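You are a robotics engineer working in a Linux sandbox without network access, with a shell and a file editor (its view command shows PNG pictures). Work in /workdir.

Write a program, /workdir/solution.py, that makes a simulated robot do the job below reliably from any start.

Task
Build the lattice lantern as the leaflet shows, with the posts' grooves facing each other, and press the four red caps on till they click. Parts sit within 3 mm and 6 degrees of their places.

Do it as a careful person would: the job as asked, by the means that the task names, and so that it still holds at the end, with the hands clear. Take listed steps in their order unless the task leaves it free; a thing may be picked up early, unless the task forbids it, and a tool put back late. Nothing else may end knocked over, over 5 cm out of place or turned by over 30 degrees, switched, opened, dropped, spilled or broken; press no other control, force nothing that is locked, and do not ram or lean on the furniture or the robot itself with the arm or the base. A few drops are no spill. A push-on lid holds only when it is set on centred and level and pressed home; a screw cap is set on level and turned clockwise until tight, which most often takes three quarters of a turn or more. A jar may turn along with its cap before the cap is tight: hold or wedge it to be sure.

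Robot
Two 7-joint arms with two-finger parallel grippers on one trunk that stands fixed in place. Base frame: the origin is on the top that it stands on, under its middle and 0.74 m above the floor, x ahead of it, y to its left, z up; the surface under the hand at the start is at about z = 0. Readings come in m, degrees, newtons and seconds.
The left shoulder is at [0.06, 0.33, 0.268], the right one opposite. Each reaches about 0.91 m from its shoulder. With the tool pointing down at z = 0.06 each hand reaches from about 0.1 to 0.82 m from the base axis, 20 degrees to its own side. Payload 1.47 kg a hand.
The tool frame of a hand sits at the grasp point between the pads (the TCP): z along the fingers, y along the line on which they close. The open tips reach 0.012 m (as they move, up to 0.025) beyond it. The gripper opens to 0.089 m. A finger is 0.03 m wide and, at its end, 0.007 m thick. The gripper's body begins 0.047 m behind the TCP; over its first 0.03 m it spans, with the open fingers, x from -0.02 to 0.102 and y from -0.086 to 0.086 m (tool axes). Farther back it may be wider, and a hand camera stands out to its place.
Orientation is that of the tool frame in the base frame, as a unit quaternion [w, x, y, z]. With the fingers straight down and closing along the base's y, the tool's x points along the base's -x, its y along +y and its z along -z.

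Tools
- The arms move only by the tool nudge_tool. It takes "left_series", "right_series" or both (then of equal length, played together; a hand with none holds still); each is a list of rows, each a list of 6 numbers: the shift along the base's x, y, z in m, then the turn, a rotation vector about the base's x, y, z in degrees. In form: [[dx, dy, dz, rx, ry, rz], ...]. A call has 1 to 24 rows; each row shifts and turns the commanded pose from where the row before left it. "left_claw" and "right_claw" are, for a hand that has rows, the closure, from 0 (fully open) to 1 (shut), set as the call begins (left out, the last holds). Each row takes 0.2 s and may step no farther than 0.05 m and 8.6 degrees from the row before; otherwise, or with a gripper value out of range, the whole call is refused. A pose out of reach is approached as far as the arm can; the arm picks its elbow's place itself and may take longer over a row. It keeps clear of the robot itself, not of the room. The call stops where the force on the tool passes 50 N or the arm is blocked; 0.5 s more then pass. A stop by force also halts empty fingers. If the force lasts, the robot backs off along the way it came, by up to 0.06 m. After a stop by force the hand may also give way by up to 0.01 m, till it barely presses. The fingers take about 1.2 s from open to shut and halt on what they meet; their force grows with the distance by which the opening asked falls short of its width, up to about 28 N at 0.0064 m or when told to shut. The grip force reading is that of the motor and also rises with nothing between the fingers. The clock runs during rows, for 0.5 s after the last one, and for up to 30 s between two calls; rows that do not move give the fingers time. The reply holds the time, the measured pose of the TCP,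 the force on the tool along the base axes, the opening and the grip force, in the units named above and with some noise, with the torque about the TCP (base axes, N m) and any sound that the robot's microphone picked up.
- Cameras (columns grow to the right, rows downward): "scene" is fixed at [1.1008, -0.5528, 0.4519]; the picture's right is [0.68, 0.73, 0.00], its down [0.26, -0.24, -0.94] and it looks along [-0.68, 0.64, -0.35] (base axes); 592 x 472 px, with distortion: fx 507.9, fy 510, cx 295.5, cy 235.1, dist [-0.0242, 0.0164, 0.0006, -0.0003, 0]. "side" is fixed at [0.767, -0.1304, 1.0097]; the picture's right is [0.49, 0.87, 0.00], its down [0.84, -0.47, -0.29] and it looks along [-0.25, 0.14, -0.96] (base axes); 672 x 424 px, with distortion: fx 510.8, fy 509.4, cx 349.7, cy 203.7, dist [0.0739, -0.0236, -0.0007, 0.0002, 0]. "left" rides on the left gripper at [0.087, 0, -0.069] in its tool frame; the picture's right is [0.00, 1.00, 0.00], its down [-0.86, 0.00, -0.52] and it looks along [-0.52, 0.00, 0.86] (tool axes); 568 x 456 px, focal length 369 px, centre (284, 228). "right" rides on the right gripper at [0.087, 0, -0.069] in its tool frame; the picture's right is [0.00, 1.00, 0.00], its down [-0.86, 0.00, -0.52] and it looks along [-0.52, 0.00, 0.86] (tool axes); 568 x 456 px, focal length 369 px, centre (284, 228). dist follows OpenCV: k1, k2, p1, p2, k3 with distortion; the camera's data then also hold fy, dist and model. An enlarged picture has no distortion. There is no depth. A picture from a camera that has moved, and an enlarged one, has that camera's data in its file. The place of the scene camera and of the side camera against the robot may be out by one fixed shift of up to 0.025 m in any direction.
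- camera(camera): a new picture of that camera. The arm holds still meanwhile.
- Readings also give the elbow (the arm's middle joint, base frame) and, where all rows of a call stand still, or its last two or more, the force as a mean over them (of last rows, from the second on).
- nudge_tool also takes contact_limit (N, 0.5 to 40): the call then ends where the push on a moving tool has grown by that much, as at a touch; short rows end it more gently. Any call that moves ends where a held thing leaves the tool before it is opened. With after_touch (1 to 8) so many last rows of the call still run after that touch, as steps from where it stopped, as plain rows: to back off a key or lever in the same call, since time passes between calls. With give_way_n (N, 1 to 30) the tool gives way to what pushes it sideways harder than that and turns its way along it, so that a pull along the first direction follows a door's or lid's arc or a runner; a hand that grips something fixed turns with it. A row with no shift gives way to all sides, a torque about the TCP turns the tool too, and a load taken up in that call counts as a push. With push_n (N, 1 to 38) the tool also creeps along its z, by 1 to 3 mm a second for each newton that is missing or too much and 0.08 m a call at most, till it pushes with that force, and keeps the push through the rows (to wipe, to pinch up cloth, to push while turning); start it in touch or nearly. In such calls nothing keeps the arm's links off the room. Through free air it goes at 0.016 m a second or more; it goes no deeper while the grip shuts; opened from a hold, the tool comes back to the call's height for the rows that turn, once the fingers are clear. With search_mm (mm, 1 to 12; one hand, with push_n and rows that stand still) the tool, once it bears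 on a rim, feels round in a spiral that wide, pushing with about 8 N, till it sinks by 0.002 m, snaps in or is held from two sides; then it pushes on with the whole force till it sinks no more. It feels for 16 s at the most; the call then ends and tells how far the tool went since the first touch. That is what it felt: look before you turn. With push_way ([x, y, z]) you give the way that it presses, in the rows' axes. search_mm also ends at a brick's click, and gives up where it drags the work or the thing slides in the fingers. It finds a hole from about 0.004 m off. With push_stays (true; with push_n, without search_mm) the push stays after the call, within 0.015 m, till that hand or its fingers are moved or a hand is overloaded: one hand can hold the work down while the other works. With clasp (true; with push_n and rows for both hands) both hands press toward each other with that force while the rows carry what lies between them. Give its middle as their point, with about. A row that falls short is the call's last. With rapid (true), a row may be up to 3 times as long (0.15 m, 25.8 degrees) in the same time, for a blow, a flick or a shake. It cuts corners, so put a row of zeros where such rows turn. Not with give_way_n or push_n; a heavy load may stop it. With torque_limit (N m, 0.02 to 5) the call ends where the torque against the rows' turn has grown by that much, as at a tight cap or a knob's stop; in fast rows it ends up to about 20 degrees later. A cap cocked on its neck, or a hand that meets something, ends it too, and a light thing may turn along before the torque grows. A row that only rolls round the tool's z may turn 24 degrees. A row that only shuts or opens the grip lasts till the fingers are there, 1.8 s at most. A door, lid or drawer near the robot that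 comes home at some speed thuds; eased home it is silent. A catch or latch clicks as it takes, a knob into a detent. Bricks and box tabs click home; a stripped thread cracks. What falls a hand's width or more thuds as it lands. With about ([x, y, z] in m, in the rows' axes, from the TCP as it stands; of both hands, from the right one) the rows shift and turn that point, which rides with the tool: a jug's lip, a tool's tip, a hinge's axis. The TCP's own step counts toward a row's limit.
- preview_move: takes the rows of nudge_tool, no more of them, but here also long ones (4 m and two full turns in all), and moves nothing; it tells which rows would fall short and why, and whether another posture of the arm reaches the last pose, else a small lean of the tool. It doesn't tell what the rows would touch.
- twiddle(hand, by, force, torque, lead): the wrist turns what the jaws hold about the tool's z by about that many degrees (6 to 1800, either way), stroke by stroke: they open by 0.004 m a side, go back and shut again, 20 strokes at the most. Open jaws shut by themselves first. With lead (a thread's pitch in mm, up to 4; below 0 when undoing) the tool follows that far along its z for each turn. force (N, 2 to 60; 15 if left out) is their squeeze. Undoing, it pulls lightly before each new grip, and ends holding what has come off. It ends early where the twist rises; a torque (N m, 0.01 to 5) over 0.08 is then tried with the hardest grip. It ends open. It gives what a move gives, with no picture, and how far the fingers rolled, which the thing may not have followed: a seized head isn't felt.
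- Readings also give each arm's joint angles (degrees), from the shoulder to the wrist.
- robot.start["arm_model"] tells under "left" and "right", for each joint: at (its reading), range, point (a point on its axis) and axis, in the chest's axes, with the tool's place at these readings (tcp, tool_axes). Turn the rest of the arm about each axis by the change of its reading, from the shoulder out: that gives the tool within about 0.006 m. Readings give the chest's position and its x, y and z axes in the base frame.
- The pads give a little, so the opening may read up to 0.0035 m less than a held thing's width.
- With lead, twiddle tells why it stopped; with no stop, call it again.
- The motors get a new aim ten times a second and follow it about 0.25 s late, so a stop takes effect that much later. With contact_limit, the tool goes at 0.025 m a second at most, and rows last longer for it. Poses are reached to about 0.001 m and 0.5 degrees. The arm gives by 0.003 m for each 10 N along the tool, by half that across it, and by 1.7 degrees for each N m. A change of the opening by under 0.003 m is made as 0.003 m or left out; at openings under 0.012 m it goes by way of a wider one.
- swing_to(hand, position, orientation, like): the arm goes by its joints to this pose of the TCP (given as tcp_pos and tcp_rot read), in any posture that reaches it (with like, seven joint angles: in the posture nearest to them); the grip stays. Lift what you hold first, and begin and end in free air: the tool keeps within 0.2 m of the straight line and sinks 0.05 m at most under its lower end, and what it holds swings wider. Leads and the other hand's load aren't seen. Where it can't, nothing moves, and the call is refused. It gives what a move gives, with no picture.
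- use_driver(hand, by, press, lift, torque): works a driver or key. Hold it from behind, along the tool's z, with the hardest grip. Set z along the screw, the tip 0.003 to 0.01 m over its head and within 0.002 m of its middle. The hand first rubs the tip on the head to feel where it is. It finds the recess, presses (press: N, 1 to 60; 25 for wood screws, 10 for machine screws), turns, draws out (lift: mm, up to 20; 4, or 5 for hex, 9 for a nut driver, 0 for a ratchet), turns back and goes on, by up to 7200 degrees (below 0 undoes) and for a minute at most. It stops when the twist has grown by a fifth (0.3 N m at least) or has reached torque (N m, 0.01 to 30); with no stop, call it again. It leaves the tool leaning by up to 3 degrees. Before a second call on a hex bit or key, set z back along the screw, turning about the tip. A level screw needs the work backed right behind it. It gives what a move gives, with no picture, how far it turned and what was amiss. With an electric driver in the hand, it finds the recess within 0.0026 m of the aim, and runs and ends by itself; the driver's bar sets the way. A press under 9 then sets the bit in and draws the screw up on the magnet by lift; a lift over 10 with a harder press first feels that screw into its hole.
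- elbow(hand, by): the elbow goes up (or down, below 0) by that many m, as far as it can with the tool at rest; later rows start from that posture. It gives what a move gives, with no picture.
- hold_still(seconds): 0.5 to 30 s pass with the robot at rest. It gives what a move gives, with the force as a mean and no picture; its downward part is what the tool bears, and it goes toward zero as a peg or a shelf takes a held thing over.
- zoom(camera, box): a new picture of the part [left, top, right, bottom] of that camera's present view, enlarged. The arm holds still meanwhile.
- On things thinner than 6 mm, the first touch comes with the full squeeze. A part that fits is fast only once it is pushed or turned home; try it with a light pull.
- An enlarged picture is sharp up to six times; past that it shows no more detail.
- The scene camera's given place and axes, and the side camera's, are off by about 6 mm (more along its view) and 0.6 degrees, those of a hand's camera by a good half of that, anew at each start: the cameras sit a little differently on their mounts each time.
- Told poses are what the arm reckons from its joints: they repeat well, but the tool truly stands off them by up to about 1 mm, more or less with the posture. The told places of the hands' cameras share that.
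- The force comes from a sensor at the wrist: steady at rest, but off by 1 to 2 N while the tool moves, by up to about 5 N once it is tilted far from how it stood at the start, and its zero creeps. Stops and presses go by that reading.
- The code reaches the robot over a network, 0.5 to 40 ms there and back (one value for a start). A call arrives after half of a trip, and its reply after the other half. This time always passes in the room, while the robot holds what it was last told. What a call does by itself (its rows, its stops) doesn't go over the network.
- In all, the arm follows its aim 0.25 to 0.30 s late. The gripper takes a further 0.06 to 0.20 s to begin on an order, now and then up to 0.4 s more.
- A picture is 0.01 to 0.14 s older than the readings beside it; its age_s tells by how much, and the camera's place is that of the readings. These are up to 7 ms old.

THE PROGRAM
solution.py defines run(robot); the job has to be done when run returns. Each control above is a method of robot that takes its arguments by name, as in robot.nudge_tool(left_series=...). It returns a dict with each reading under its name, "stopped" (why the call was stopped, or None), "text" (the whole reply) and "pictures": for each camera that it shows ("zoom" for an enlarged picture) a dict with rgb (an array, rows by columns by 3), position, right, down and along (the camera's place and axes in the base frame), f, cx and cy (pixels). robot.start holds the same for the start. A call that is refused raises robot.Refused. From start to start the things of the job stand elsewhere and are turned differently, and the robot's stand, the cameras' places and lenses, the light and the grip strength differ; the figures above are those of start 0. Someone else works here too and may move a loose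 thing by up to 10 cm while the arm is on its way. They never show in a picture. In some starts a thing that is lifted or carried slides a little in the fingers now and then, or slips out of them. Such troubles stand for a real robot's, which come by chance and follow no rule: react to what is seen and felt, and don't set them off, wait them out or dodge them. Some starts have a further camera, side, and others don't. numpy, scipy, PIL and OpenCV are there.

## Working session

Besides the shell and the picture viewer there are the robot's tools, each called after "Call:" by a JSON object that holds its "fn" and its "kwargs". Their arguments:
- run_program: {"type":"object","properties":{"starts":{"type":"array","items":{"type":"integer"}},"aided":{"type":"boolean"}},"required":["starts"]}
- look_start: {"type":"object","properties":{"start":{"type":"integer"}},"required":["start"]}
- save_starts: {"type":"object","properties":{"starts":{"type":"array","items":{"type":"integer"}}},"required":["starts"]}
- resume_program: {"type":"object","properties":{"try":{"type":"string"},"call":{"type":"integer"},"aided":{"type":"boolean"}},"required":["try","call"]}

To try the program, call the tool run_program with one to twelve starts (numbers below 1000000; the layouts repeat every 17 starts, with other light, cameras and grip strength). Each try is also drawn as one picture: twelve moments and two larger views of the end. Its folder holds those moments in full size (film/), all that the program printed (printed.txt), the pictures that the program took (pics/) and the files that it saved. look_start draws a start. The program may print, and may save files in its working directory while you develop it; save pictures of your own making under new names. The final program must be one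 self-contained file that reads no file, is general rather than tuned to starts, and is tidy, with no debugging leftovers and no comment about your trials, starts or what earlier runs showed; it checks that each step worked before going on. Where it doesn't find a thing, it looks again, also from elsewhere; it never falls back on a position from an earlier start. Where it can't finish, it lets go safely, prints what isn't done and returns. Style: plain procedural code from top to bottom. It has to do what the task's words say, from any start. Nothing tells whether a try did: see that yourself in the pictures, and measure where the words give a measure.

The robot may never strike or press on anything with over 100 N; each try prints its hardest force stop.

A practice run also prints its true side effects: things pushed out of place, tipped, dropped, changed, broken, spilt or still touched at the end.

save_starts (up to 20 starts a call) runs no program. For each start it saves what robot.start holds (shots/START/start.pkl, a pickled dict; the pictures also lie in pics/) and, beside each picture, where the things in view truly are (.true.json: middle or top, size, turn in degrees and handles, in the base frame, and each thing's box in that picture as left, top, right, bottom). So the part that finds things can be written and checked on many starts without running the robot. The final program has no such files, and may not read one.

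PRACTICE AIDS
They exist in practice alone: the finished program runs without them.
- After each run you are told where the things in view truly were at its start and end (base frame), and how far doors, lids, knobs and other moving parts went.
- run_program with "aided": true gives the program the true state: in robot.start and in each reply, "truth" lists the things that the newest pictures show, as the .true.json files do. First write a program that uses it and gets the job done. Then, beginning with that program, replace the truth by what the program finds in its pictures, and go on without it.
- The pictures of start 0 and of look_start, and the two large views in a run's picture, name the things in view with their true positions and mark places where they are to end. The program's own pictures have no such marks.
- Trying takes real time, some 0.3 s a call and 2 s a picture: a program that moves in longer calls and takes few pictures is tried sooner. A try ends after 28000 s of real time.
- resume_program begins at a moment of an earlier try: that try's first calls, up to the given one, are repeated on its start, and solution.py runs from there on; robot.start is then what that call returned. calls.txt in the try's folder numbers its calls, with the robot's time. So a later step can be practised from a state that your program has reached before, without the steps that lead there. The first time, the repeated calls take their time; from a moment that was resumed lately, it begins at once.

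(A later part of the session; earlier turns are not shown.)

```bash
cd /workdir && cat src/40_room.py src/50_move.py src/55_look.py
```

```text
# ---------------------------------------------------------------- keeping clear of things

def tool(hand):
    w, x, y, z = NOW[hand + "_tcp_rot"]
    pose = shift(*NOW[hand + "_tcp_pos"])
    pose[:3, :3] = Rotation.from_quat([x, y, z, w]).as_matrix()
    return pose


def joints_now(hand):
    return NOW[hand + "_joint angles"] * ARMS[hand]["sign"]


def other(hand):
    return HANDS[hand == "left"]


def standing(*but):
    """Kind and pose of each known thing that is not in a hand, but for the parts named."""
    left_out = [*but, *(ARMS[hand]["held"] for hand in HANDS)]
    return [(part["kind"], part["pose"]) for part in PARTS if all(part is not p for p in left_out)]


def arm_balls(hand, joints):
    """For each row of joint angles, the middles of balls that cover the arm from the shoulder to the wrist."""
    links = chain(ARMS[hand], joints)[:, ARM_BALLS[:, 0].astype(int)]
    return np.einsum("nkab,kb->nka", links[..., :3, :3], ARMS[hand]["balls"]) + links[..., :3, 3]


def map_room(hand, *but, parked=False):
    """Gathers points on all that this hand and its arm must keep clear of, with the other arm as it is or parked."""
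    idle = other(hand)
    joints = ARMS[idle]["rest"] if parked else joints_now(idle)
    column = [np.r_[place, z] for place in ((0.02, 0), ARMS[idle]["point"][0, :2]) for z in np.arange(0, 0.3, 0.05)]
    mast = [[0.02, 0, z] for z in np.arange(0.3, 0.9, 0.05)]
    balls = np.r_[arm_balls(idle, joints)[0], column, mast]
    ball = BALL * unit([way for way in np.array(list(np.ndindex(3, 3, 3))) - 1 if way.any()])
    gripper = carry(chain(ARMS[idle], joints)[0, 7], box_corners(hand_boxes(FULL_OPENING)))
    ROOM["cloud"] = np.concatenate([carry(pose, SHAPES[kind]["skin"]) for kind, pose in standing(*but)]
                                   + [(balls[:, None] + ball).reshape(-1, 3), gripper.reshape(-1, 3)])
    ROOM["tree"] = KDTree(ROOM["cloud"])


def arm_room(hand, joints):
    """For each row of joint angles, how far the arm stays from things, the table, the walls and its own hand."""
    balls = arm_balls(hand, joints)
    room = ROOM["tree"].query(balls, distance_upper_bound=BALL + 0.04)[0] - BALL
    room = np.minimum(room, balls[..., 2] - BALL - MAT_TOP - 0.01)
    local = carry(inv(ROOM["mat"]), balls)
    room = np.minimum(room, np.minimum(WALLS[0] + local[..., 0], WALLS[1] - local[..., 1]) - BALL).min(axis=1)
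    poses = chain(ARMS[hand], joints)[:, 7]
    room = np.minimum(room, norm(poses[:, :2, 3] - ARMS[hand]["point"][0, :2], axis=1) - 0.17)
    if not any(part["kind"] == "leaflet" for part in PARTS):
        room = np.minimum(room, 0.075 - balls[:, 0, 0])
    return room


def box_room(pose, boxes):
    """How far these boxes stay from things, up to 0.03."""
    points = (ROOM["cloud"] - pose[:3, 3]) @ pose[:3, :3]
    points = points[((points > boxes[:, 0].min(axis=0) - 0.03) & (points < boxes[:, 1].max(axis=0) + 0.03)).all(axis=1)]
    beyond = np.maximum(np.maximum(boxes[:, 0, None] - points, points - boxes[:, 1, None]), 0)
    return np.sqrt(np.einsum("ijk,ijk->ij", beyond, beyond).min(initial=0.03 ** 2))


def floor_room(pose, boxes):
    """How far these boxes stay above the table, the mat and whatever may lie on them unseen."""
    corners = carry(pose, box_corners(boxes))
    return (corners[..., 2] - np.maximum(ground(corners), ROOM["unknown up to"])).min()


def part_boxes(kind):
    return np.array([[body.min(axis=(0, 1)), body.max(axis=(0, 1))] for body in SHAPES[kind]["bodies"]])


def hand_room(hand, pose):
    """How far the hand as it is now, and what it holds, would stay from things at this pose."""
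    arm, things = ARMS[hand], [(pose, hand_boxes(NOW[hand + "_width"]))]
    if arm["held"]:
        things += [(shift(z=-sag) @ pose @ arm["hold"], part_boxes(arm["held"]["kind"])) for sag in (0, SAG)]
    rooms = [min(box_room(*thing), floor_room(*thing)) for thing in things]
    return min(*rooms[:2], max(rooms[-1], 0) + 0.008)


def postures(hand, *poses):
    """Finds postures with the arm clear for each of the first poses, and from there for the further ones beside it.

    Returns how awkward each of them is (inf: none was found), and the joint angles for each list of poses.
    """
    arm, poses = ARMS[hand], np.reshape(poses, (len(poses), -1, 4, 4))
    best, cost = np.zeros(poses.shape[:2] + (7,)), np.full(poses.shape[1], np.inf)
    near = (norm(poses[..., :3, 3] - 0.25 * poses[..., :3, 2] - arm["point"][0], axis=2) < 0.76).all(axis=0)
    for roll, wrist_side in ((0, 1), (30, 1), (0, -1), (-30, 1), (60, 1), (30, -1), (-30, -1)):
        found, awkward = best.copy(), np.where(near & (cost > 0.5), abs(roll) / 200 + 0.3 * (wrist_side < 0), np.inf)
        for number, goals in enumerate(poses):
            live = np.flatnonzero(awkward < cost)
            if len(live):
                start = found[0, live] if number else first_guess(hand, goals[live], roll * arm["side"], wrist_side)
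                joints, spare = solve_arm(hand, goals[live], start)
                room = np.where((spare > 0) & (np.abs(joints - start).max(axis=1) < 55), arm_room(hand, joints), 0)
                tight = np.maximum(1 - spare / 20, 0) + np.maximum(1 - room / 0.03, 0) + (joints[:, 4] / 240) ** 2
                found[number, live] = joints
                awkward[live] += np.where(room > 0.01, 0.7 * tight, np.inf)
        better = awkward < cost
        best[:, better], cost[better] = found[:, better], awkward[better]
    return cost, best


def way_clear(hand, start, end):
    """Whether the arm can swing by its joints from one posture to another."""
    count = int(np.abs(end - start).max() / 3) + 3
    joints = np.linspace(start, end, count)
    poses = chain(ARMS[hand], joints)[:, 7]
    arm = arm_room(hand, joints)
    if arm.min() < min(0.008, arm[0] - 0.003, arm[-1] - 0.003):
        return False
    need = min(0.02, 0.8 * hand_room(hand, poses[0]), 0.8 * hand_room(hand, poses[-1]))
    return need > 0.003 and all(hand_room(hand, poses[i]) > need
                                for i in sorted(range(1, count - 1), key=lambda i: abs(i - count / 2)))


def lifted(hand, joints):
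    """The same posture with the hand higher: raised straight, or swung up by the shoulder and the elbow."""
    raised, spare = solve_arm(hand, [shift(z=z) @ chain(ARMS[hand], joints)[0, 7] for z in (0.06, 0.12)], joints)
    shoulder = np.minimum([12, 28, 45], max(joints[1] + 40, 0))
    return [*raised[spare > 0], *(joints - [0, up, 0, all_up - up, 0, 0, 0] for all_up, up in zip((12, 28, 45), shoulder))]


def route(hand, start, end):
    """The postures to swing through to the end one, or None. Ways grow from both ends until two of them meet."""
    arm, rng = ARMS[hand], np.random.default_rng(0)
    if way_clear(hand, start, end):
        return [end]
    ways, plain = ([[start]], [[end]]), [lifted(hand, joints) + [arm["rest"]] for joints in (start, end)]
    for side in (0, 1) * 100:
        way = ways[side][0 if plain[side] else rng.integers(len(ways[side]))]
        stop = plain[side].pop(0) if plain[side] else way[-1] + rng.normal(size=7) * [15, 12, 0, 12, 10, 15, 15]
        pose = chain(arm, stop)[0, 7]
        if (solve_arm(hand, pose, stop)[1][0] > -5 and hand_room(hand, pose) > 0.012 and arm_room(hand, stop)[0] > 0.01
                and way_clear(hand, way[-1], stop)):
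            ways[side].append(way + [stop])
            for meeting in ways[1 - side][:8]:
                if way_clear(hand, stop, meeting[-1]):
                    first, second = (way + [stop], meeting)[::1 - 2 * side]
                    return first[1:] + second[::-1]
    return None


# ---------------------------------------------------------------- moving

class Setback(Exception):
    """A step did not work; the part is tried again."""


class Lost(Setback):
    """A thing is not where it should be; the work area is surveyed again."""


@contextmanager
def shunning(hand, pose):
    """After a setback on the way to this tool pose, later plans prefer other poses."""
    try:
        yield
    except Setback:
        ARMS[hand]["shunned"].append(pose)
        raise


def call(name, **arguments):
    try:
        reply = getattr(NOW["robot"], name)(**arguments)
    except NOW["robot"].Refused as refusal:
        raise Setback(f"a move was refused: {refusal}") from None
    NOW.update(reply, clicks=NOW["clicks"] + any(word in str(reply.get("heard")) for word in ("click", "snap")))
    return reply


def nudge(hand, rows, **options):
    """Plays rows of shifts and turns. Returns whether they were stopped."""
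    for first in range(0, len(rows), 24):
        if call("nudge_tool", **{hand + "_series": np.array(rows[first:first + 24], float).tolist()}, **options)["stopped"]:
            return True
    return False


def step_to(hand, pose):
    """The shift and the turn (degrees) from the tool's measured pose to this one, in the base's axes."""
    now = tool(hand)
    return np.r_[pose[:3, 3] - now[:3, 3], Rotation.from_matrix(pose[:3, :3] @ now[:3, :3].T).as_rotvec(degrees=True)]


def slide(hand, pose, speed=0.1, **options):
    """Moves straight to a pose. Returns whether something stopped it."""
    step = step_to(hand, pose)
    count = int(max(norm(step[:3]) / (0.2 * speed), norm(step[3:]) / 5)) + 1
    return nudge(hand, [step / count] * count, **options)


def glide(hand, pose, speed=0.1):
    """Moves straight to a pose through free air. With a part in the hand, it minds the slightest touch."""
    if slide(hand, pose, speed, **(dict(contact_limit=6) if ARMS[hand]["held"] else {})):
        raise Setback("the arm was stopped on its way")


def swing(hand, joints, pose, halvings=3):
    """Swings by the joints to this posture and tool pose; in two halves where the way is long, bowed or refused."""
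    stops = np.linspace(joints_now(hand), joints, 11)
    poses = chain(ARMS[hand], stops)[:, 7]
    path, reply = poses[:, :3, 3], None
    if not halvings or (np.abs(joints - stops[0]).max() < 130 and path[:, 2].min() > path[[0, -1], 2].min() - 0.03
                        and norm(path - np.linspace(path[0], path[-1], 11), axis=1).max() < 0.15):
        x, y, z, w = Rotation.from_matrix(pose[:3, :3]).as_quat().tolist()
        try:
            reply = call("swing_to", hand=hand, position=pose[:3, 3].tolist(), orientation=[w, x, y, z],
                         like=(joints * ARMS[hand]["sign"]).tolist())
        except Setback:
            if not halvings:
                raise
    if reply is None:
        swing(hand, stops[5], poses[5], halvings - 1)
        swing(hand, joints, pose, halvings - 1)
    elif reply["stopped"]:
        raise Setback("the arm was stopped on its way")


def travel(hand, pose, joints=None):
    """Brings the tool to a pose through free air: straight if it is near, else by a swing."""
    distance, angle = gap(tool(hand), pose)
    if distance < 0.13 and angle < 12 and (joints is None or np.abs(joints - joints_now(hand)).max() < 35):
        ends = min(hand_room(hand, tool(hand)), hand_room(hand, pose), 0.01)
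        if all(hand_room(hand, tool(hand) @ twist(untwist(inv(tool(hand)) @ pose) * k / 6)) > 0.7 * ends for k in range(1, 6)):
            glide(hand, pose)
            if gap(tool(hand), pose)[0] < 0.005:
                return
    if joints is None:
        (cost,), ((joints,),) = postures(hand, pose)
        if cost == np.inf:
            raise Setback("a pose is out of reach")
    stops = route(hand, joints_now(hand), joints)
    if stops is None:
        raise Setback("no clear way was found")
    for stop in stops:
        swing(hand, stop, pose if stop is stops[-1] else chain(ARMS[hand], stop)[0, 7])


def open_to(hand, width):
    if abs(NOW[hand + "_width"] - width) > 0.001:
        nudge(hand, [[0] * 6], **{hand + "_claw": float(np.clip(1 - width / FULL_OPENING, 0, 1))})


def park(hand):
    if np.abs(joints_now(hand) - ARMS[hand]["rest"]).max() > 5:
        map_room(hand)
        travel(hand, chain(ARMS[hand], ARMS[hand]["rest"])[0, 7], ARMS[hand]["rest"])


def take_turn(hand, *but):
    """Gets the other arm out of this one's way."""
    park(other(hand))
    map_room(hand, *but)


# ---------------------------------------------------------------- looking

def to_view(picture):
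    pose = shift(*picture["position"])
    pose[:3, :3] = Rotation.from_matrix(np.transpose([picture["right"], picture["down"], picture["along"]])).as_matrix()
    return dict(pose=pose, f=picture["f"], centre=np.array([picture["cx"], picture["cy"]]) - 0.5,
                image=np.float32(picture["rgb"]), clear=np.ones(picture["rgb"].shape[:2], np.float32), held=[])


def blank_out(view, corners):
    pixels = np.clip(project(view, corners)[0], -3e4, 3e4)
    cv2.fillConvexPoly(view["clear"], cv2.convexHull(pixels.astype(np.int32)), 0)


def mount_view(view, margin=0.002):
    """Places a hand camera's view by the present mount, and masks the fingers out."""
    view["pose"] = view["tool"] @ ARMS[view["camera"]]["mount"]
    view["clear"] = np.pad(np.ones(np.subtract(view["image"].shape[:2], 4), np.float32), 2)
    for corners in box_corners(hand_boxes(view["width"])[:8] + [[-margin], [margin]]):
        blank_out(view, carry(view["tool"], corners))
    return view


def zoom(camera, lens, points):
    """A picture enlarged to these points, by a camera that stands and sees as lens says."""
    size = np.array(lens["image"].shape[1::-1])
    pixels = np.clip(project(lens, points)[0], 0, size)
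    half = np.clip((np.ptp(pixels, axis=0) / size).max() / 2 + 0.04, 0.09, 0.5) * size
    middle = np.clip((pixels.min(axis=0) + pixels.max(axis=0)) / 2, half, size - half)
    box = np.rint([*(middle - half), *(middle + half)]).astype(int).tolist()
    return call("zoom", camera=camera, box=box)["pictures"]["zoom"]


def snap(hand, points=None):
    """A picture from a hand's camera, enlarged to these points if any are given."""
    nudge(hand, [[0] * 6])
    arm = ARMS[hand]
    if points is None:
        picture = call("camera", camera=hand)["pictures"][hand]
    else:
        picture = zoom(hand, dict(arm["lens"], pose=tool(hand) @ arm["mount"]), points)
    view = to_view(picture)
    pose = view["pose"] @ inv(TOLD_MOUNT)
    pose[:3, 3] = tool(hand)[:3, 3]
    view.update(camera=hand, tool=pose, width=NOW[hand + "_width"])
    if arm["held"]:
        view["held"] = [(arm["held"]["kind"], pose @ arm["hold"])]
    view["call"] = NOW["calls"]  #DBG
    return mount_view(view, 0.002 if arm["calibrated"] else 0.006)


def snap_scene(points):
    """A picture from the fixed camera, enlarged to these points, with the grippers masked out."""
    lens = ROOM["scene"]
    view = to_view(zoom("scene", dict(lens, pose=lens["error"] @ lens["pose"]), points))
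    view.update(camera="scene", pose=lens["error"] @ view["pose"])
    for hand in HANDS:
        for corners in carry(tool(hand), box_corners(hand_boxes(NOW[hand + "_width"]))):
            blank_out(view, corners)
    view["call"] = NOW["calls"]  #DBG
    view["hands"] = [(tool(h), NOW[h + "_width"]) for h in HANDS]  #DBG
    return view


def place_scene_camera():
    """Finds how far the fixed camera stands off its told place, from the things that it sees."""
    items = [(kind, pose) for kind, pose in standing() if kind in STEPS or kind == "base"]
    view = snap_scene(carry(ROOM["mat"], square(*(MAT_HALF + 0.1)) @ np.eye(2, 3)))
    for wide, angle in ((14, 0.5), (4, 0.5), (2, 0.2)):
        motion, support, _ = fit([view], items, [], (wide, wide, wide, angle, angle, angle))
        view["pose"], ROOM["scene"]["error"] = inv(motion) @ view["pose"], inv(motion) @ ROOM["scene"]["error"]
    ROOM["scene"]["placed"] = support > 0.5
    dbg("scene camera", mmdeg(ROOM["scene"]["error"]), support)  #DBG


def aimed(hand, point, distance, yaw, pitch):
    """The tool pose from which the camera looks at a point from this distance."""
    pose = pointing(yaw, pitch)
    return shift(*(point - carry(pose @ ARMS[hand]["mount"], [0, 0, distance]))) @ pose


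def snap_from(choices, drawbacks):
    """A picture from the best of these (hand, pose) that can be reached, or None."""
    costs = np.array(drawbacks, float)
    for number, (hand, pose) in enumerate(choices):
        map_room(hand, parked=True)
        costs[number] += (postures(hand, pose)[0][0] + 2 * norm(pose[:2, 3] - ARMS[hand]["point"][0, :2])
                          if hand_room(hand, pose) > 0.015 else np.inf)
    for number in np.argsort(costs)[:np.isfinite(costs).sum()]:
        hand, pose = choices[number]
        try:
            take_turn(hand)
            if not ARMS[hand]["held"]:
                open_to(hand, FULL_OPENING)
            travel(hand, pose)
            return snap(hand)
        except Setback as setback:
            dbg("snap_from", setback)  #DBG
            continue
    return None


def survey(variant=0):
    """Pictures of the whole work area from above. Other variants look from other places."""
    views = []
    yaw = heading(ROOM["mat"]) + 180 + (0, 50, -50)[variant % 3]
    for across, along, pitch in ((-0.25, 0.13, -5), (0.06, 0.13, 31), (0.05, 0.37, 31), (-0.07, 0.3, 25),
                                 (-0.25, -0.1, -5), (0.06, -0.1, 31), (0.05, -0.35, 31), (-0.07, -0.28, 25)):
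        point = carry(ROOM["mat"], [across, along + (0, 0.09, -0.09)[variant % 3], 0])
        views.append(snap_from([(hand, aimed(hand, point, 0.56 if pitch < 0 else 0.46, yaw, pitch - less))
                                for hand in HANDS for less in (0, 12)], [0, 1, 0, 1]))
    return [view for view in views if view]


def calibrate(hand, part):
    """Finds where the hand's camera truly sits, from pictures of a part taken all round it."""
    arm, kind, pose = ARMS[hand], part["kind"], part["pose"]
    middle = carry(pose, SHAPES[kind]["middle"])
    outward = np.degrees(np.arctan2(*(middle - arm["point"][0])[1::-1]))
    views = [snap_from([(hand, aimed(hand, middle, distance, outward + yaw, pitch + tilt))
                        for distance, tilt in ((0.29, 0), (0.35, 0), (0.32, -12), (0.32, 12))], [0, 0.3, 0.6, 0.6])
             for yaw, pitch in ((180, 19), (180, -12), (235, 12), (305, 12), (125, 12), (55, 12))]
    views = [view for view in views if view]
    pivot = shift(*middle)

    def misfit(x):
        mount, moved = arm["mount"] @ twist(x[:6]), pose @ twist(x[6:])
        return np.concatenate([x[:6] / np.repeat([0.006, 0.012], 3)] + [
            weight @ untwist(inv(pivot) @ view["pose"] @ inv(view["tool"] @ mount) @ moved @ inv(found) @ pivot)
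            for view, found, weight in sightings])

    for margin, doubt in ((0.006, (6, 6, 6, 1, 1, 1.5)), (0.002, (1.5, 1.5, 1.5, 0.4, 0.4, 0.4))):
        sightings = []
        for view in views:
            motion, support, information = fit([mount_view(view, margin)], [(kind, pose)], standing(part), doubt, pivot)
            scatter = 0.1 * inv(information) + np.diag(np.repeat([0.00015, 0.0005], 3) ** 2)
            if support > 0.5:
                sightings.append((view, motion @ pose, np.linalg.cholesky(inv(scatter)).T))
        if len(sightings) < 4:
            return
        result = least_squares(misfit, np.zeros(12), x_scale=1e-3, loss="soft_l1")
        arm["mount"], pose = arm["mount"] @ twist(result.x[:6]), pose @ twist(result.x[6:])
    arm["calibrated"] = np.std(result.fun) < 2.5
    dbg("calibrated", hand, len(sightings), len(views), np.std(result.fun), mmdeg(inv(TOLD_MOUNT) @ arm["mount"]), "part", mmdeg(pose))  #DBG


def take_stock(views, kinds, guesses=()):
    """Replaces what is known of the loose parts of these kinds by what the views show."""
    kept = [part for part in PARTS if part["kind"] not in kinds or "seat" in part
            or any(part is arm["held"] for arm in ARMS.values())]
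    guesses = [*guesses, *standing(*kept)]
    PARTS[:] = kept
    for kind in kinds:
        missing = COUNTS[kind] - sum(part["kind"] == kind for part in PARTS)
        if not missing:
            continue
        area = (ROOM["mat"] @ shift(-0.25), (0.1, 0.15)) if kind == "leaflet" else (ROOM["mat"], MAT_HALF + 0.12)
        doubted = [pose for name, pose in ROOM["doubted"] if name == kind]
        poses = find(views, kind, missing + len(doubted), standing(), *area, [(p, 0) for name, p in guesses if name == kind])
        poses = ([pose for pose in poses if all(apart(kind, pose, p)[0] > 0.012 for p in doubted)] or poses)[:missing]
        PARTS.extend(dict(kind=kind, pose=pose) for pose in poses)
        for pose in poses if kind + " rack" in SHAPES and ARMS["left"]["calibrated"] and len(built()) < 2 else []:
            rack = shift(*pose[:2, 3], MAT_TOP) @ turn("z", heading(ROOM["mat"]))
            if pose[2, 2] > 0.9 and all(gap(rack, known)[0] > 0.01 for _, known in standing()):
                PARTS.append(dict(kind=kind + " rack", pose=rack))
        dbg("stock", kind, len(poses), "of", missing, *[mmdeg(p) for p in poses])  #DBG


def get_ready(robot):
    """Lifts the hands, calibrates their cameras and finds the parts."""
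    NOW.update(robot.start, robot=robot, clicks=0)
    make_shapes()
    make_grips()
    for hand in HANDS:
        ARMS[hand] = dict(read_arm(robot.start, hand), lens=to_view(robot.start["pictures"][hand]), mount=TOLD_MOUNT,
                          calibrated=False, held=None, shunned=[])
    ROOM["scene"] = dict(to_view(robot.start["pictures"]["scene"]), error=np.eye(4))
    TONES["scene"] = mat_tone([ROOM["scene"]["image"]])
    ROOM.update({"mat": find_mat([to_view(picture) for picture in robot.start["pictures"].values()],
                                 shift(0.45), 0.4, np.arange(-90, 90, 3)), "unknown up to": 0.27, "doubted": []})
    if ROOM["mat"] is None:
        ROOM["mat"] = shift(0.45)
    for hand in HANDS:
        slide(hand, shift(z=max(0.38 - tool(hand)[2, 3], 0)) @ tool(hand))
    for hand in HANDS:
        park(hand)
    views = survey()
    for hand in HANDS:
        TONES[hand] = mat_tone([view["image"] for view in views if view["camera"] == hand] + [ARMS[hand]["lens"]["image"]])
    ROOM["mat"] = find_mat(views, ROOM["mat"], 0.06, np.arange(-5, 5.1, 0.5))
    take_stock(views, ("frame", "base", "post", "panel", "leaflet"))
    ROOM["unknown up to"] = 0.07
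    for hand in HANDS[::-1]:
        boards = [part for part in PARTS if part["kind"] in ("base", "frame")]
        calibrate(hand, min(boards, key=lambda part: norm(part["pose"][:3, 3] - ARMS[hand]["point"][0])))
    views = [mount_view(view) for view in views]
    NOW["dbg survey"] = [_slim(v) for v in views]  #DBG
    ROOM["mat"] = find_mat(views, ROOM["mat"], 0.03, np.arange(-1, 1.1, 0.25))
    take_stock(views, tuple(COUNTS))
    ROOM["unknown up to"] = 0
    place_scene_camera()
```

```bash
cd /workdir && cat src/60_plan.py src/65_measure.py
```

```text
# ---------------------------------------------------------------- planning how a part gets to its seat

def built():
    """The base and the parts that are built onto it."""
    return [part for part in PARTS if part["kind"] == "base" or "seat" in part]


def loose(kind):
    return [part for part in PARTS if part["kind"] == kind and "seat" not in part]


def free_seats(kind):
    """For each empty seat of this kind, by its number, the poses in which a part fills it."""
    base, step = loose("base")[0]["pose"], STEPS[kind]
    taken = [part["seat"] for part in PARTS if part["kind"] == kind and "seat" in part]
    return {seat: np.array([base @ turn("z", 90 * seat) @ shift(*step["at"]) @ turn("z", yaw)
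                            for yaw in range(0, 360, step["same"])])
            for seat in range(COUNTS[kind]) if seat not in taken}


def squared(kind, pose):
    """The pose of a round part, rolled about its axis to a set turn; that of any other part as it is."""
    if kind not in ROUND:
        return pose
    x = carry(inv(pose), pose[:3, 3] + (ROOM["mat"][:3, 0] if abs(pose[2, 2]) > 0.98 else [0, 0, 1]))
    return pose @ turn("z", np.degrees(np.arctan2(x[1], x[0])))


def make_grips():
    """Lists each part's grips: its pose in the hand, the tool's pose as it closes on it, the width and a cost."""
    facings = dict(r=[turn("z", yaw) for yaw in range(0, 360, 30)], x=[turn("z", 90), turn("z", -90)],
                   y=[np.eye(4), turn("z", 180)], z=[turn("x", 90), turn("x", -90)])
    for kind, table in GRIPS.items():
        grips = SHAPES[kind]["grips"] = []
        for (axis, width, centre, depths, asides), quarter in product(table, range(4 if kind == "frame" else 1)):
            middle = turn("z", 90 * quarter) @ shift(*np.divide(centre, 1000))
            for facing, pitch, depth, aside in product(facings[axis], range(0, 360, 15), depths, asides):
                at, back = middle @ facing @ turn("y", pitch), shift(aside / 1000, 0, depth / 1000 - finger_tip(width / 1000))
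                hold = inv(at @ back)
                cost = 0.6 * (depth != depths[0]) + abs(centre[0]) / 40
                grips += [dict(hold=hold, grab=at @ turn("x", lean) @ back, width=width / 1000, cost=cost + abs(lean) / 15)
                          for lean in ((0,) if axis == "r" or kind != "rail" else (0, 15, -15))]


def swept_hand(width, back=BACK):
    """The boxes that the hand sweeps as it draws back along the fingers."""
    return hand_boxes(width) - [[0, 0, back], [0, 0, 0]]


def access(hand, poses, height):
    """The cost of working at each tool pose, and the joint angles there, drawn back from it and lifted from it."""
    cost, joints = postures(hand, poses, poses @ shift(z=-BACK), shift(z=height) @ poses)
    for shunned in ARMS[hand]["shunned"]:
        cost += 1.5 * (np.abs(poses - shunned).max(axis=(1, 2)) < 0.1)
    stretch = norm(poses[:, :2, 3] - ARMS[hand]["point"][0, :2], axis=1)
    return cost + 2.5 * (1 + poses[:, 2, 2]) + 6 * np.maximum(stretch - 0.55, 0), joints


def in_sight(hand, pose, point):
    """Whether nothing stands between the camera, at this tool pose, and a point."""
    line = np.linspace(point, (pose @ ARMS[hand]["mount"])[:3, 3], 24)[3:]
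    return ROOM["tree"].query(line)[0].min() > 0.008


def pickings(hand, kind, pose):
    """The ways in which this hand can take a part that lies at this pose."""
    ways = []
    for grip in SHAPES[kind]["grips"]:
        if pose[2, :3] @ grip["grab"][:3, 2] > -0.65:
            continue
        grab = pose @ grip["grab"]
        back = grab @ shift(z=-BACK)
        if floor_room(grab, hand_boxes(grip["width"])) < 0.001 or box_room(back, hand_boxes(FULL_OPENING)) < 0.006:
            continue
        for play in (0.024, 0.014, 0.007):
            opening = grip["width"] + play
            room = box_room(grab, swept_hand(opening)) if floor_room(grab, hand_boxes(opening)) > 0.001 else 0
            if room > play / 5:
                cost = grip["cost"] + max(1 - room / 0.008, 0) + 0.004 / play + 3 * abs(grab[2, 1])
                cost += 2 * (not in_sight(hand, back, carry(grab, [0, 0, 0.01])))
                ways.append(dict(grip, hand=hand, opening=opening, cost=cost))
                break
    if not ways:
        return []
    costs, (_, drawn, _) = access(hand, np.array([pose @ way["grab"] for way in ways]), 0.06)
    return [dict(way, cost=way["cost"] + cost, joints=joints) for way, cost, joints in zip(ways, costs, drawn) if cost < np.inf]


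def placing(hand, hold, width, goals, depth, drop):
    """The best way to set a held part into one of these poses, or None: the goal, and how far above it to let go."""
    goals = goals[(goals @ inv(hold))[:, 2, 2] < 0.1]
    if not len(goals):
        return None
    poses = goals @ inv(hold)
    costs, (_, _, above) = access(hand, poses, depth + HOVER)
    best, hand_out = dict(cost=np.inf), swept_hand(width + RELEASE)
    for number in np.argsort(costs):
        for rise in np.arange(0, drop + 0.001, 0.002):
            cost, pose = costs[number] + rise * 100, shift(z=rise) @ poses[number]
            if cost >= best["cost"]:
                break
            room = box_room(pose, hand_out) if floor_room(pose, hand_out) > 0.0005 else 0
            if room > 0.001 and all(box_room(shift(z=z) @ pose, hand_boxes(width)) > 0.001 for z in (0.015, 0.03, 0.05)):
                cost += max(1 - room / 0.006, 0) + 1.5 * (pose[2, 0] < -0.8)
                best = min(best, dict(cost=cost, goal=goals[number], rise=rise, joints=above[number]), key=cost_of)
    return best if best["cost"] < np.inf else None


def seating(hand, kind, hold, width):
    """For each free seat that this hand can fill with a part so held, the best way."""
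    ways = {seat: placing(hand, hold, width, goals, STEPS[kind]["depth"], STEPS[kind]["drop"])
            for seat, goals in free_seats(kind).items()}
    return {seat: way for seat, way in ways.items() if way}


def transfers(kind, part, pose, known):
    """The best way to take the part from this pose for each free seat, and for laying it down (seat None)."""
    seats = free_seats(kind)
    best = {seat: dict(cost=100 * DETOUR) for seat in [*seats, None]}
    for hand in HANDS:
        map_room(hand, part, parked=True)
        for way in sorted(pickings(hand, kind, pose), key=cost_of)[:40]:
            if way["cost"] > max(best[seat]["cost"] for seat in seats):
                break
            key = (hand, way["hold"].tobytes())
            if key not in known:
                known[key] = seating(hand, kind, way["hold"], way["width"])
            for seat, then in [*known[key].items(), (None, dict(cost=DETOUR))]:
                best[seat] = min(best[seat], dict(way, part=part, seat=seat, cost=way["cost"] + then["cost"]), key=cost_of)
    return best


def choose(kind):
    """The next transfer of a part of this kind, chosen so that the others can follow; None if none can be taken."""
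    table, known = [], {}
    for part in loose(kind):
        part["pose"] = squared(kind, part["pose"])
        ways = transfers(kind, part, part["pose"], known)
        table.append([min(ways[seat], ways[None], key=cost_of) for seat in free_seats(kind)])
    rows, columns = linear_sum_assignment([[way["cost"] for way in row] for row in table])
    way = min((table[row][column] for row, column in zip(rows, columns)), key=cost_of)
    return way if "part" in way else None


def free_spots(kind):
    """Clear places on the mat, well apart from each other; first those that are roomy and that both hands reach."""
    radius, found = SHAPES[kind]["radius"], []
    spots = grid(ROOM["mat"], MAT_HALF - radius - 0.02, 0.02).reshape(-1, 3) + [0, 0, MAT_TOP]
    room = KDTree(ROOM["cloud"][ROOM["cloud"][:, 2] < 0.1, :2]).query(spots[:, :2])[0] - radius
    reach = np.max([norm(spots - ARMS[hand]["point"][0], axis=1) for hand in HANDS], axis=0)
    for number in np.argsort(reach - 3 * np.minimum(room, 0.08)):
        if room[number] > 0.015 and all(norm(spots[number] - spot) > 0.08 for spot in found):
            found.append(spots[number])
    return found[:8]


def stopover(hand):
    """A way to lay the held part down so that it can be taken to a seat, else back where it was taken; or None."""
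    arm, known = ARMS[hand], {}
    part, kind = arm["held"], arm["held"]["kind"]
    rolls = np.array([turn("z", roll) for roll in range(0, 360, 30 if kind in ROUND else 90 if kind == "post" else 360)])
    rests = [resting(kind, tilt) for tilt, _, _ in SHAPES[kind]["rests"][kind in ("post", "panel"):]]
    rests += [resting(kind, turn("x", -90))] * (kind == "rail")
    map_room(hand, parked=True)
    way = placing(hand, arm["hold"], arm["width"], part["pose"] @ rolls, 0.025, 0.004)
    ways = [dict(way, cost=way["cost"] + DETOUR)] if way else []
    for spot in free_spots(kind):
        for rest, yaw in product(rests, range(0, 360, 45)):
            map_room(hand, parked=True)
            way = placing(hand, arm["hold"], arm["width"], shift(*spot) @ turn("z", yaw) @ rest @ rolls, 0.025, 0.008)
            if way:
                onward = transfers(kind, part, squared(kind, way["goal"]), known)
                ways.append(dict(way, cost=way["cost"] + min(map(cost_of, onward.values()))))
        if any(way["cost"] < 6 for way in ways):
            break
    return min(ways, key=cost_of, default=None)


# ---------------------------------------------------------------- measuring from close by

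def can_slide(hand, pose, room=0.006):
    """Whether the tool can stand at this nearby pose, with the arm bent much as it is now."""
    joints, spare = solve_arm(hand, pose, joints_now(hand))
    return (spare[0] > -4 and np.abs(joints - joints_now(hand)).max() < 60 and arm_room(hand, joints)[0] > 0.005
            and hand_room(hand, pose) > room)


def look_twice(hand, points):
    """Two pictures, enlarged to these points, from a little to either side of where the hand is."""
    middle, views = tool(hand), []
    for side in (1, -1):
        poses = (middle @ shift(y=side * reach) for reach in (0.025, 0.012))
        glide(hand, next((pose for pose in poses if can_slide(hand, pose)), middle))
        views.append(snap(hand, points))
    return views


def around(kind, pose, margin):
    """The corners of a box round the part."""
    corners = SHAPES[kind]["corners"]
    return carry(pose, box_corners(np.array([[corners.min(axis=0) - margin, corners.max(axis=0) + margin]]))[0])


def like(kind, pose, old):
    """The pose, turned in one of the ways that leave the part as it is, so that it comes nearest to an old one."""
    flips = [np.eye(4)] + [shift(z=2 * SHAPES[kind]["middle"][2]) @ turn("x", 180)] * (kind in ("rail", "panel"))
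    yaws = range(0, 360, 1 if kind in ROUND else STEPS[kind]["same"])
    return max((pose @ flip @ turn("z", yaw) for flip in flips for yaw in yaws), key=lambda p: np.vdot(p[:3, :3], old[:3, :3]))


def apart(kind, a, b):
    """The distance between the middles of a part at two poses, and the angle between them."""
    middle = shift(*SHAPES[kind]["middle"])
    return gap(a @ middle, like(kind, b, a) @ middle)


def measure_part(hand, part):
    """Measures the part in front of the hand."""
    kind, pose = part["kind"], part["pose"]
    views = look_twice(hand, around(kind, pose, 0.014))
    near = shift(*carry(pose, SHAPES[kind]["middle"])[:2]) @ turn("z", heading(ROOM["mat"]))
    poses = find(views, kind, 1, standing(part), near, (0.01, 0.01), [(pose, 0)])
    dbg("measured", kind, mmdeg(pose), "->", *map(mmdeg, poses), versus(kind, poses))  #DBG
    if not poses:
        ROOM["doubted"].append((kind, pose))
        raise Lost(f"the {kind} is not where it was")
    part["pose"] = like(kind, poses[0], pose)


def snap_lantern(points):
    """The fixed camera's view of these points, placed by the lantern's edges. It comes in a list, which may be empty."""
    if not ROOM["scene"]["placed"]:
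        return []
    view = snap_scene(points)
    held = [(arm["held"]["kind"], tool(hand) @ arm["hold"]) for hand, arm in ARMS.items() if arm["held"]]
    motion, support, _ = fit([view], [(part["kind"], part["pose"]) for part in built()], standing(*built()) + held,
                             (1.5, 1.5, 1.5, 0.01, 0.01, 0.01))
    dbg("  scene", mmdeg(motion), support)  #DBG
    return [dict(view, pose=inv(motion) @ view["pose"]) if support > 0.4 else view]


def measure_hold(hand, below):
    """Measures how the part, held over a point, sits between the fingers. Returns whether it could be seen."""
    arm = ARMS[hand]
    kind = arm["held"]["kind"]
    box = around(kind, tool(hand) @ arm["hold"], 0.015)
    views = [dict(snap(hand, box), held=[]), *snap_lantern(np.r_[box, below + 0.05 * STAR])]
    pose, pads = views[0]["tool"] @ arm["hold"], views[0]["tool"] @ shift(z=0.012)
    down = pads[:3, 1] * pads[2, 1] - [0, 0, 1]
    narrow, wide = (1, 0.5, 2, 0.7, 2, 1.5), (5, 1, 7, 1.5, 10, 4)
    tries = [(pose, narrow, 0)] + [(shift(*down * sag) @ pose, wide, 0.12) for sag in (0, SAG / 2, SAG)]
    fits = scored_fits(views, kind, standing(), tries, pads)
    motion, support, _ = fit(views, [(kind, fits[0]["pose"])], standing(), narrow, pads)
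    dbg("hold", kind, *[(mmdeg(inv(pads) @ f["pose"] @ inv(pose) @ pads), round(2 - float(f["cost"]), 2), round(float(f["support"]), 2)) for f in fits[:2]], mmdeg(inv(pads) @ motion @ pads), support, versus(kind, [pose, motion @ fits[0]["pose"]]))  #DBG
    if support < 0.4:
        return False
    arm["hold"] = inv(views[0]["tool"]) @ motion @ fits[0]["pose"]
    distance, angle = apart(kind, pose, motion @ fits[0]["pose"])
    if distance > 0.006 or angle > 5:
        raise Setback(f"the {kind} has slid in the fingers")
    return True


def anchors(kind, goal):
    """The built parts that a seat is made of, each with the point where the new part first meets it."""
    corners, found = SHAPES[kind]["corners"], []
    for part in built():
        if part["kind"] == STEPS[kind]["host"]:
            middle = carry(inv(goal), part["pose"][:3, 3])[:2]
            nearest = np.clip(middle, corners.min(axis=0)[:2], corners.max(axis=0)[:2])
            mouth = corners[:, 2].min() + STEPS[kind]["depth"]
            found.append((norm(middle - nearest), part, carry(goal, [*nearest, mouth])))
    return [(part, point) for distance, part, point in found if distance < min(entry[0] for entry in found) + 0.02]


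def sight_of(hand, pose, hosts):
    """How many points on the hosts' edges, near their anchors, the camera would see from this tool pose."""
    arm = ARMS[hand]
    view = mount_view(dict(arm["lens"], camera=hand, tool=pose, width=NOW[hand + "_width"]))
    parts = [part for part, _ in hosts]
    others = standing(*parts) + [(arm["held"]["kind"], pose @ arm["hold"])]
    points = visible_edges(view, [(part["kind"], part["pose"]) for part in parts], others, 10000)[0]
    return sum(np.sqrt(np.sum(norm(points - anchor, axis=1) < 0.05)) for _, anchor in hosts)


def measure_lantern(views):
    """Moves all that is built to where the views show it. Returns whether they do."""
    parts = built()
    items = [(part["kind"], part["pose"]) for part in parts]
    pivot = loose("base")[0]["pose"] @ shift(z=0.026)
    fits = [fit(views, items, standing(*parts), (wide, wide, 1, 0.02, 0.02, 0.7 * wide), pivot) for wide in (1.5, 6)]
    motion, support, _ = fits[int(fits[1][1] > fits[0][1] + 0.1)]
    dbg("lantern", *[(mmdeg(inv(pivot) @ f[0] @ pivot), round(float(f[1]), 2)) for f in fits])  #DBG
    for part in parts if support > 0.35 else []:
        part["pose"] = motion @ part["pose"]
    return support > 0.35


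def measure_seat(hand, kind, goal):
    """Where a seat, thought to be at goal, truly is, from pictures taken with the part held over it."""
    base = loose("base")[0]
    home, hosts = inv(base["pose"]) @ goal, anchors(kind, goal)
    poses = [tool(hand) @ shift(z=-back) for back in (0.05, 0.1)]
    poses = [tool(hand)] + [pose for pose in poses if can_slide(hand, pose, 0.01)]
    sights = np.array([sight_of(hand, pose, hosts) for pose in poses])
    glide(hand, poses[np.argmax(sights >= 0.8 * sights.max())])
    whole = STEPS[kind]["host"] in ("base", "frame")
    points = [around(part["kind"], part["pose"], 0) if whole else anchor + 0.03 * STAR for part, anchor in hosts]
    views = look_twice(hand, np.concatenate(points))
    if not measure_lantern(views):
        raise Lost("the lantern is not where it was")
    goal = base["pose"] @ home
    planned, seen = [], []
    for part, anchor in anchors(kind, goal):
        motion = np.eye(4)
        if part is not base:
            change, support, _ = fit(views, [(part["kind"], part["pose"])], standing(part), (1, 1, 0.5, 0.3, 0.3, 2), shift(*anchor))
            part["pose"] = change @ part["pose"] if support > 0.4 else part["pose"]
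            motion = like(part["kind"], part["pose"], base["pose"] @ part["home"]) @ inv(base["pose"] @ part["home"])
            dbg("  host", part["kind"], mmdeg(shift(*-anchor) @ change @ shift(*anchor)), support, "total", mmdeg(shift(*-anchor) @ motion @ shift(*anchor)), versus(part["kind"], [part["pose"]]))  #DBG
        planned.extend(anchor + 0.003 * np.r_[np.eye(3)[:2], -np.eye(3)[:2]])
        seen.extend(carry(motion, planned[-4:]))
    before, after = np.mean(planned, axis=0), np.mean(seen, axis=0)
    spin = np.vdot((planned - before) @ [1, 1j, 0], (seen - after) @ [1, 1j, 0])
    dbg("seat", kind, "sights", sights, "moved", (after - before) * 1000, np.angle(spin, deg=True), "base", versus("base", [base["pose"]]))  #DBG
    return shift(*after) @ turn("z", np.angle(spin, deg=True)) @ shift(*-before) @ goal, home


def measure_fit(hand, part, home):
    """How far a part that the hand has just left is from its seat: sideways, upwards and by its turn."""
    kind, base = part["kind"], loose("base")[0]
    map_room(hand)
    if box_room(tool(hand), hand_boxes(FULL_OPENING)) > 0.005:
        open_to(hand, FULL_OPENING)
    views = look_twice(hand, around(kind, base["pose"] @ home, 0.015))
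    measure_lantern(views)
    goal, spread = base["pose"] @ home, (1.5, 1.5, 2, 1.5, 1.5, 2)
    views += snap_lantern(around(kind, goal, 0.04))
    fits = scored_fits(views, kind, standing(part), [(goal, spread, 0), (part["pose"], spread, 0.05), (goal, LEANING, 0.2)])
    part["pose"] = fits[0]["pose"]
    off = carry(part["pose"], SHAPES[kind]["middle"]) - carry(goal, SHAPES[kind]["middle"])
    dbg("seated", kind, off * 1000, apart(kind, goal, part["pose"])[1], [(round(2 - float(f["cost"]), 2), round(float(f["support"]), 2), f["handicap"]) for f in fits], versus(kind, [part["pose"]]))  #DBG
    if fits[0]["support"] < 0.35:
        raise Lost(f"the {kind} is not seen in its seat")
    return norm(off[:2]), off[2], apart(kind, goal, part["pose"])[1]
```

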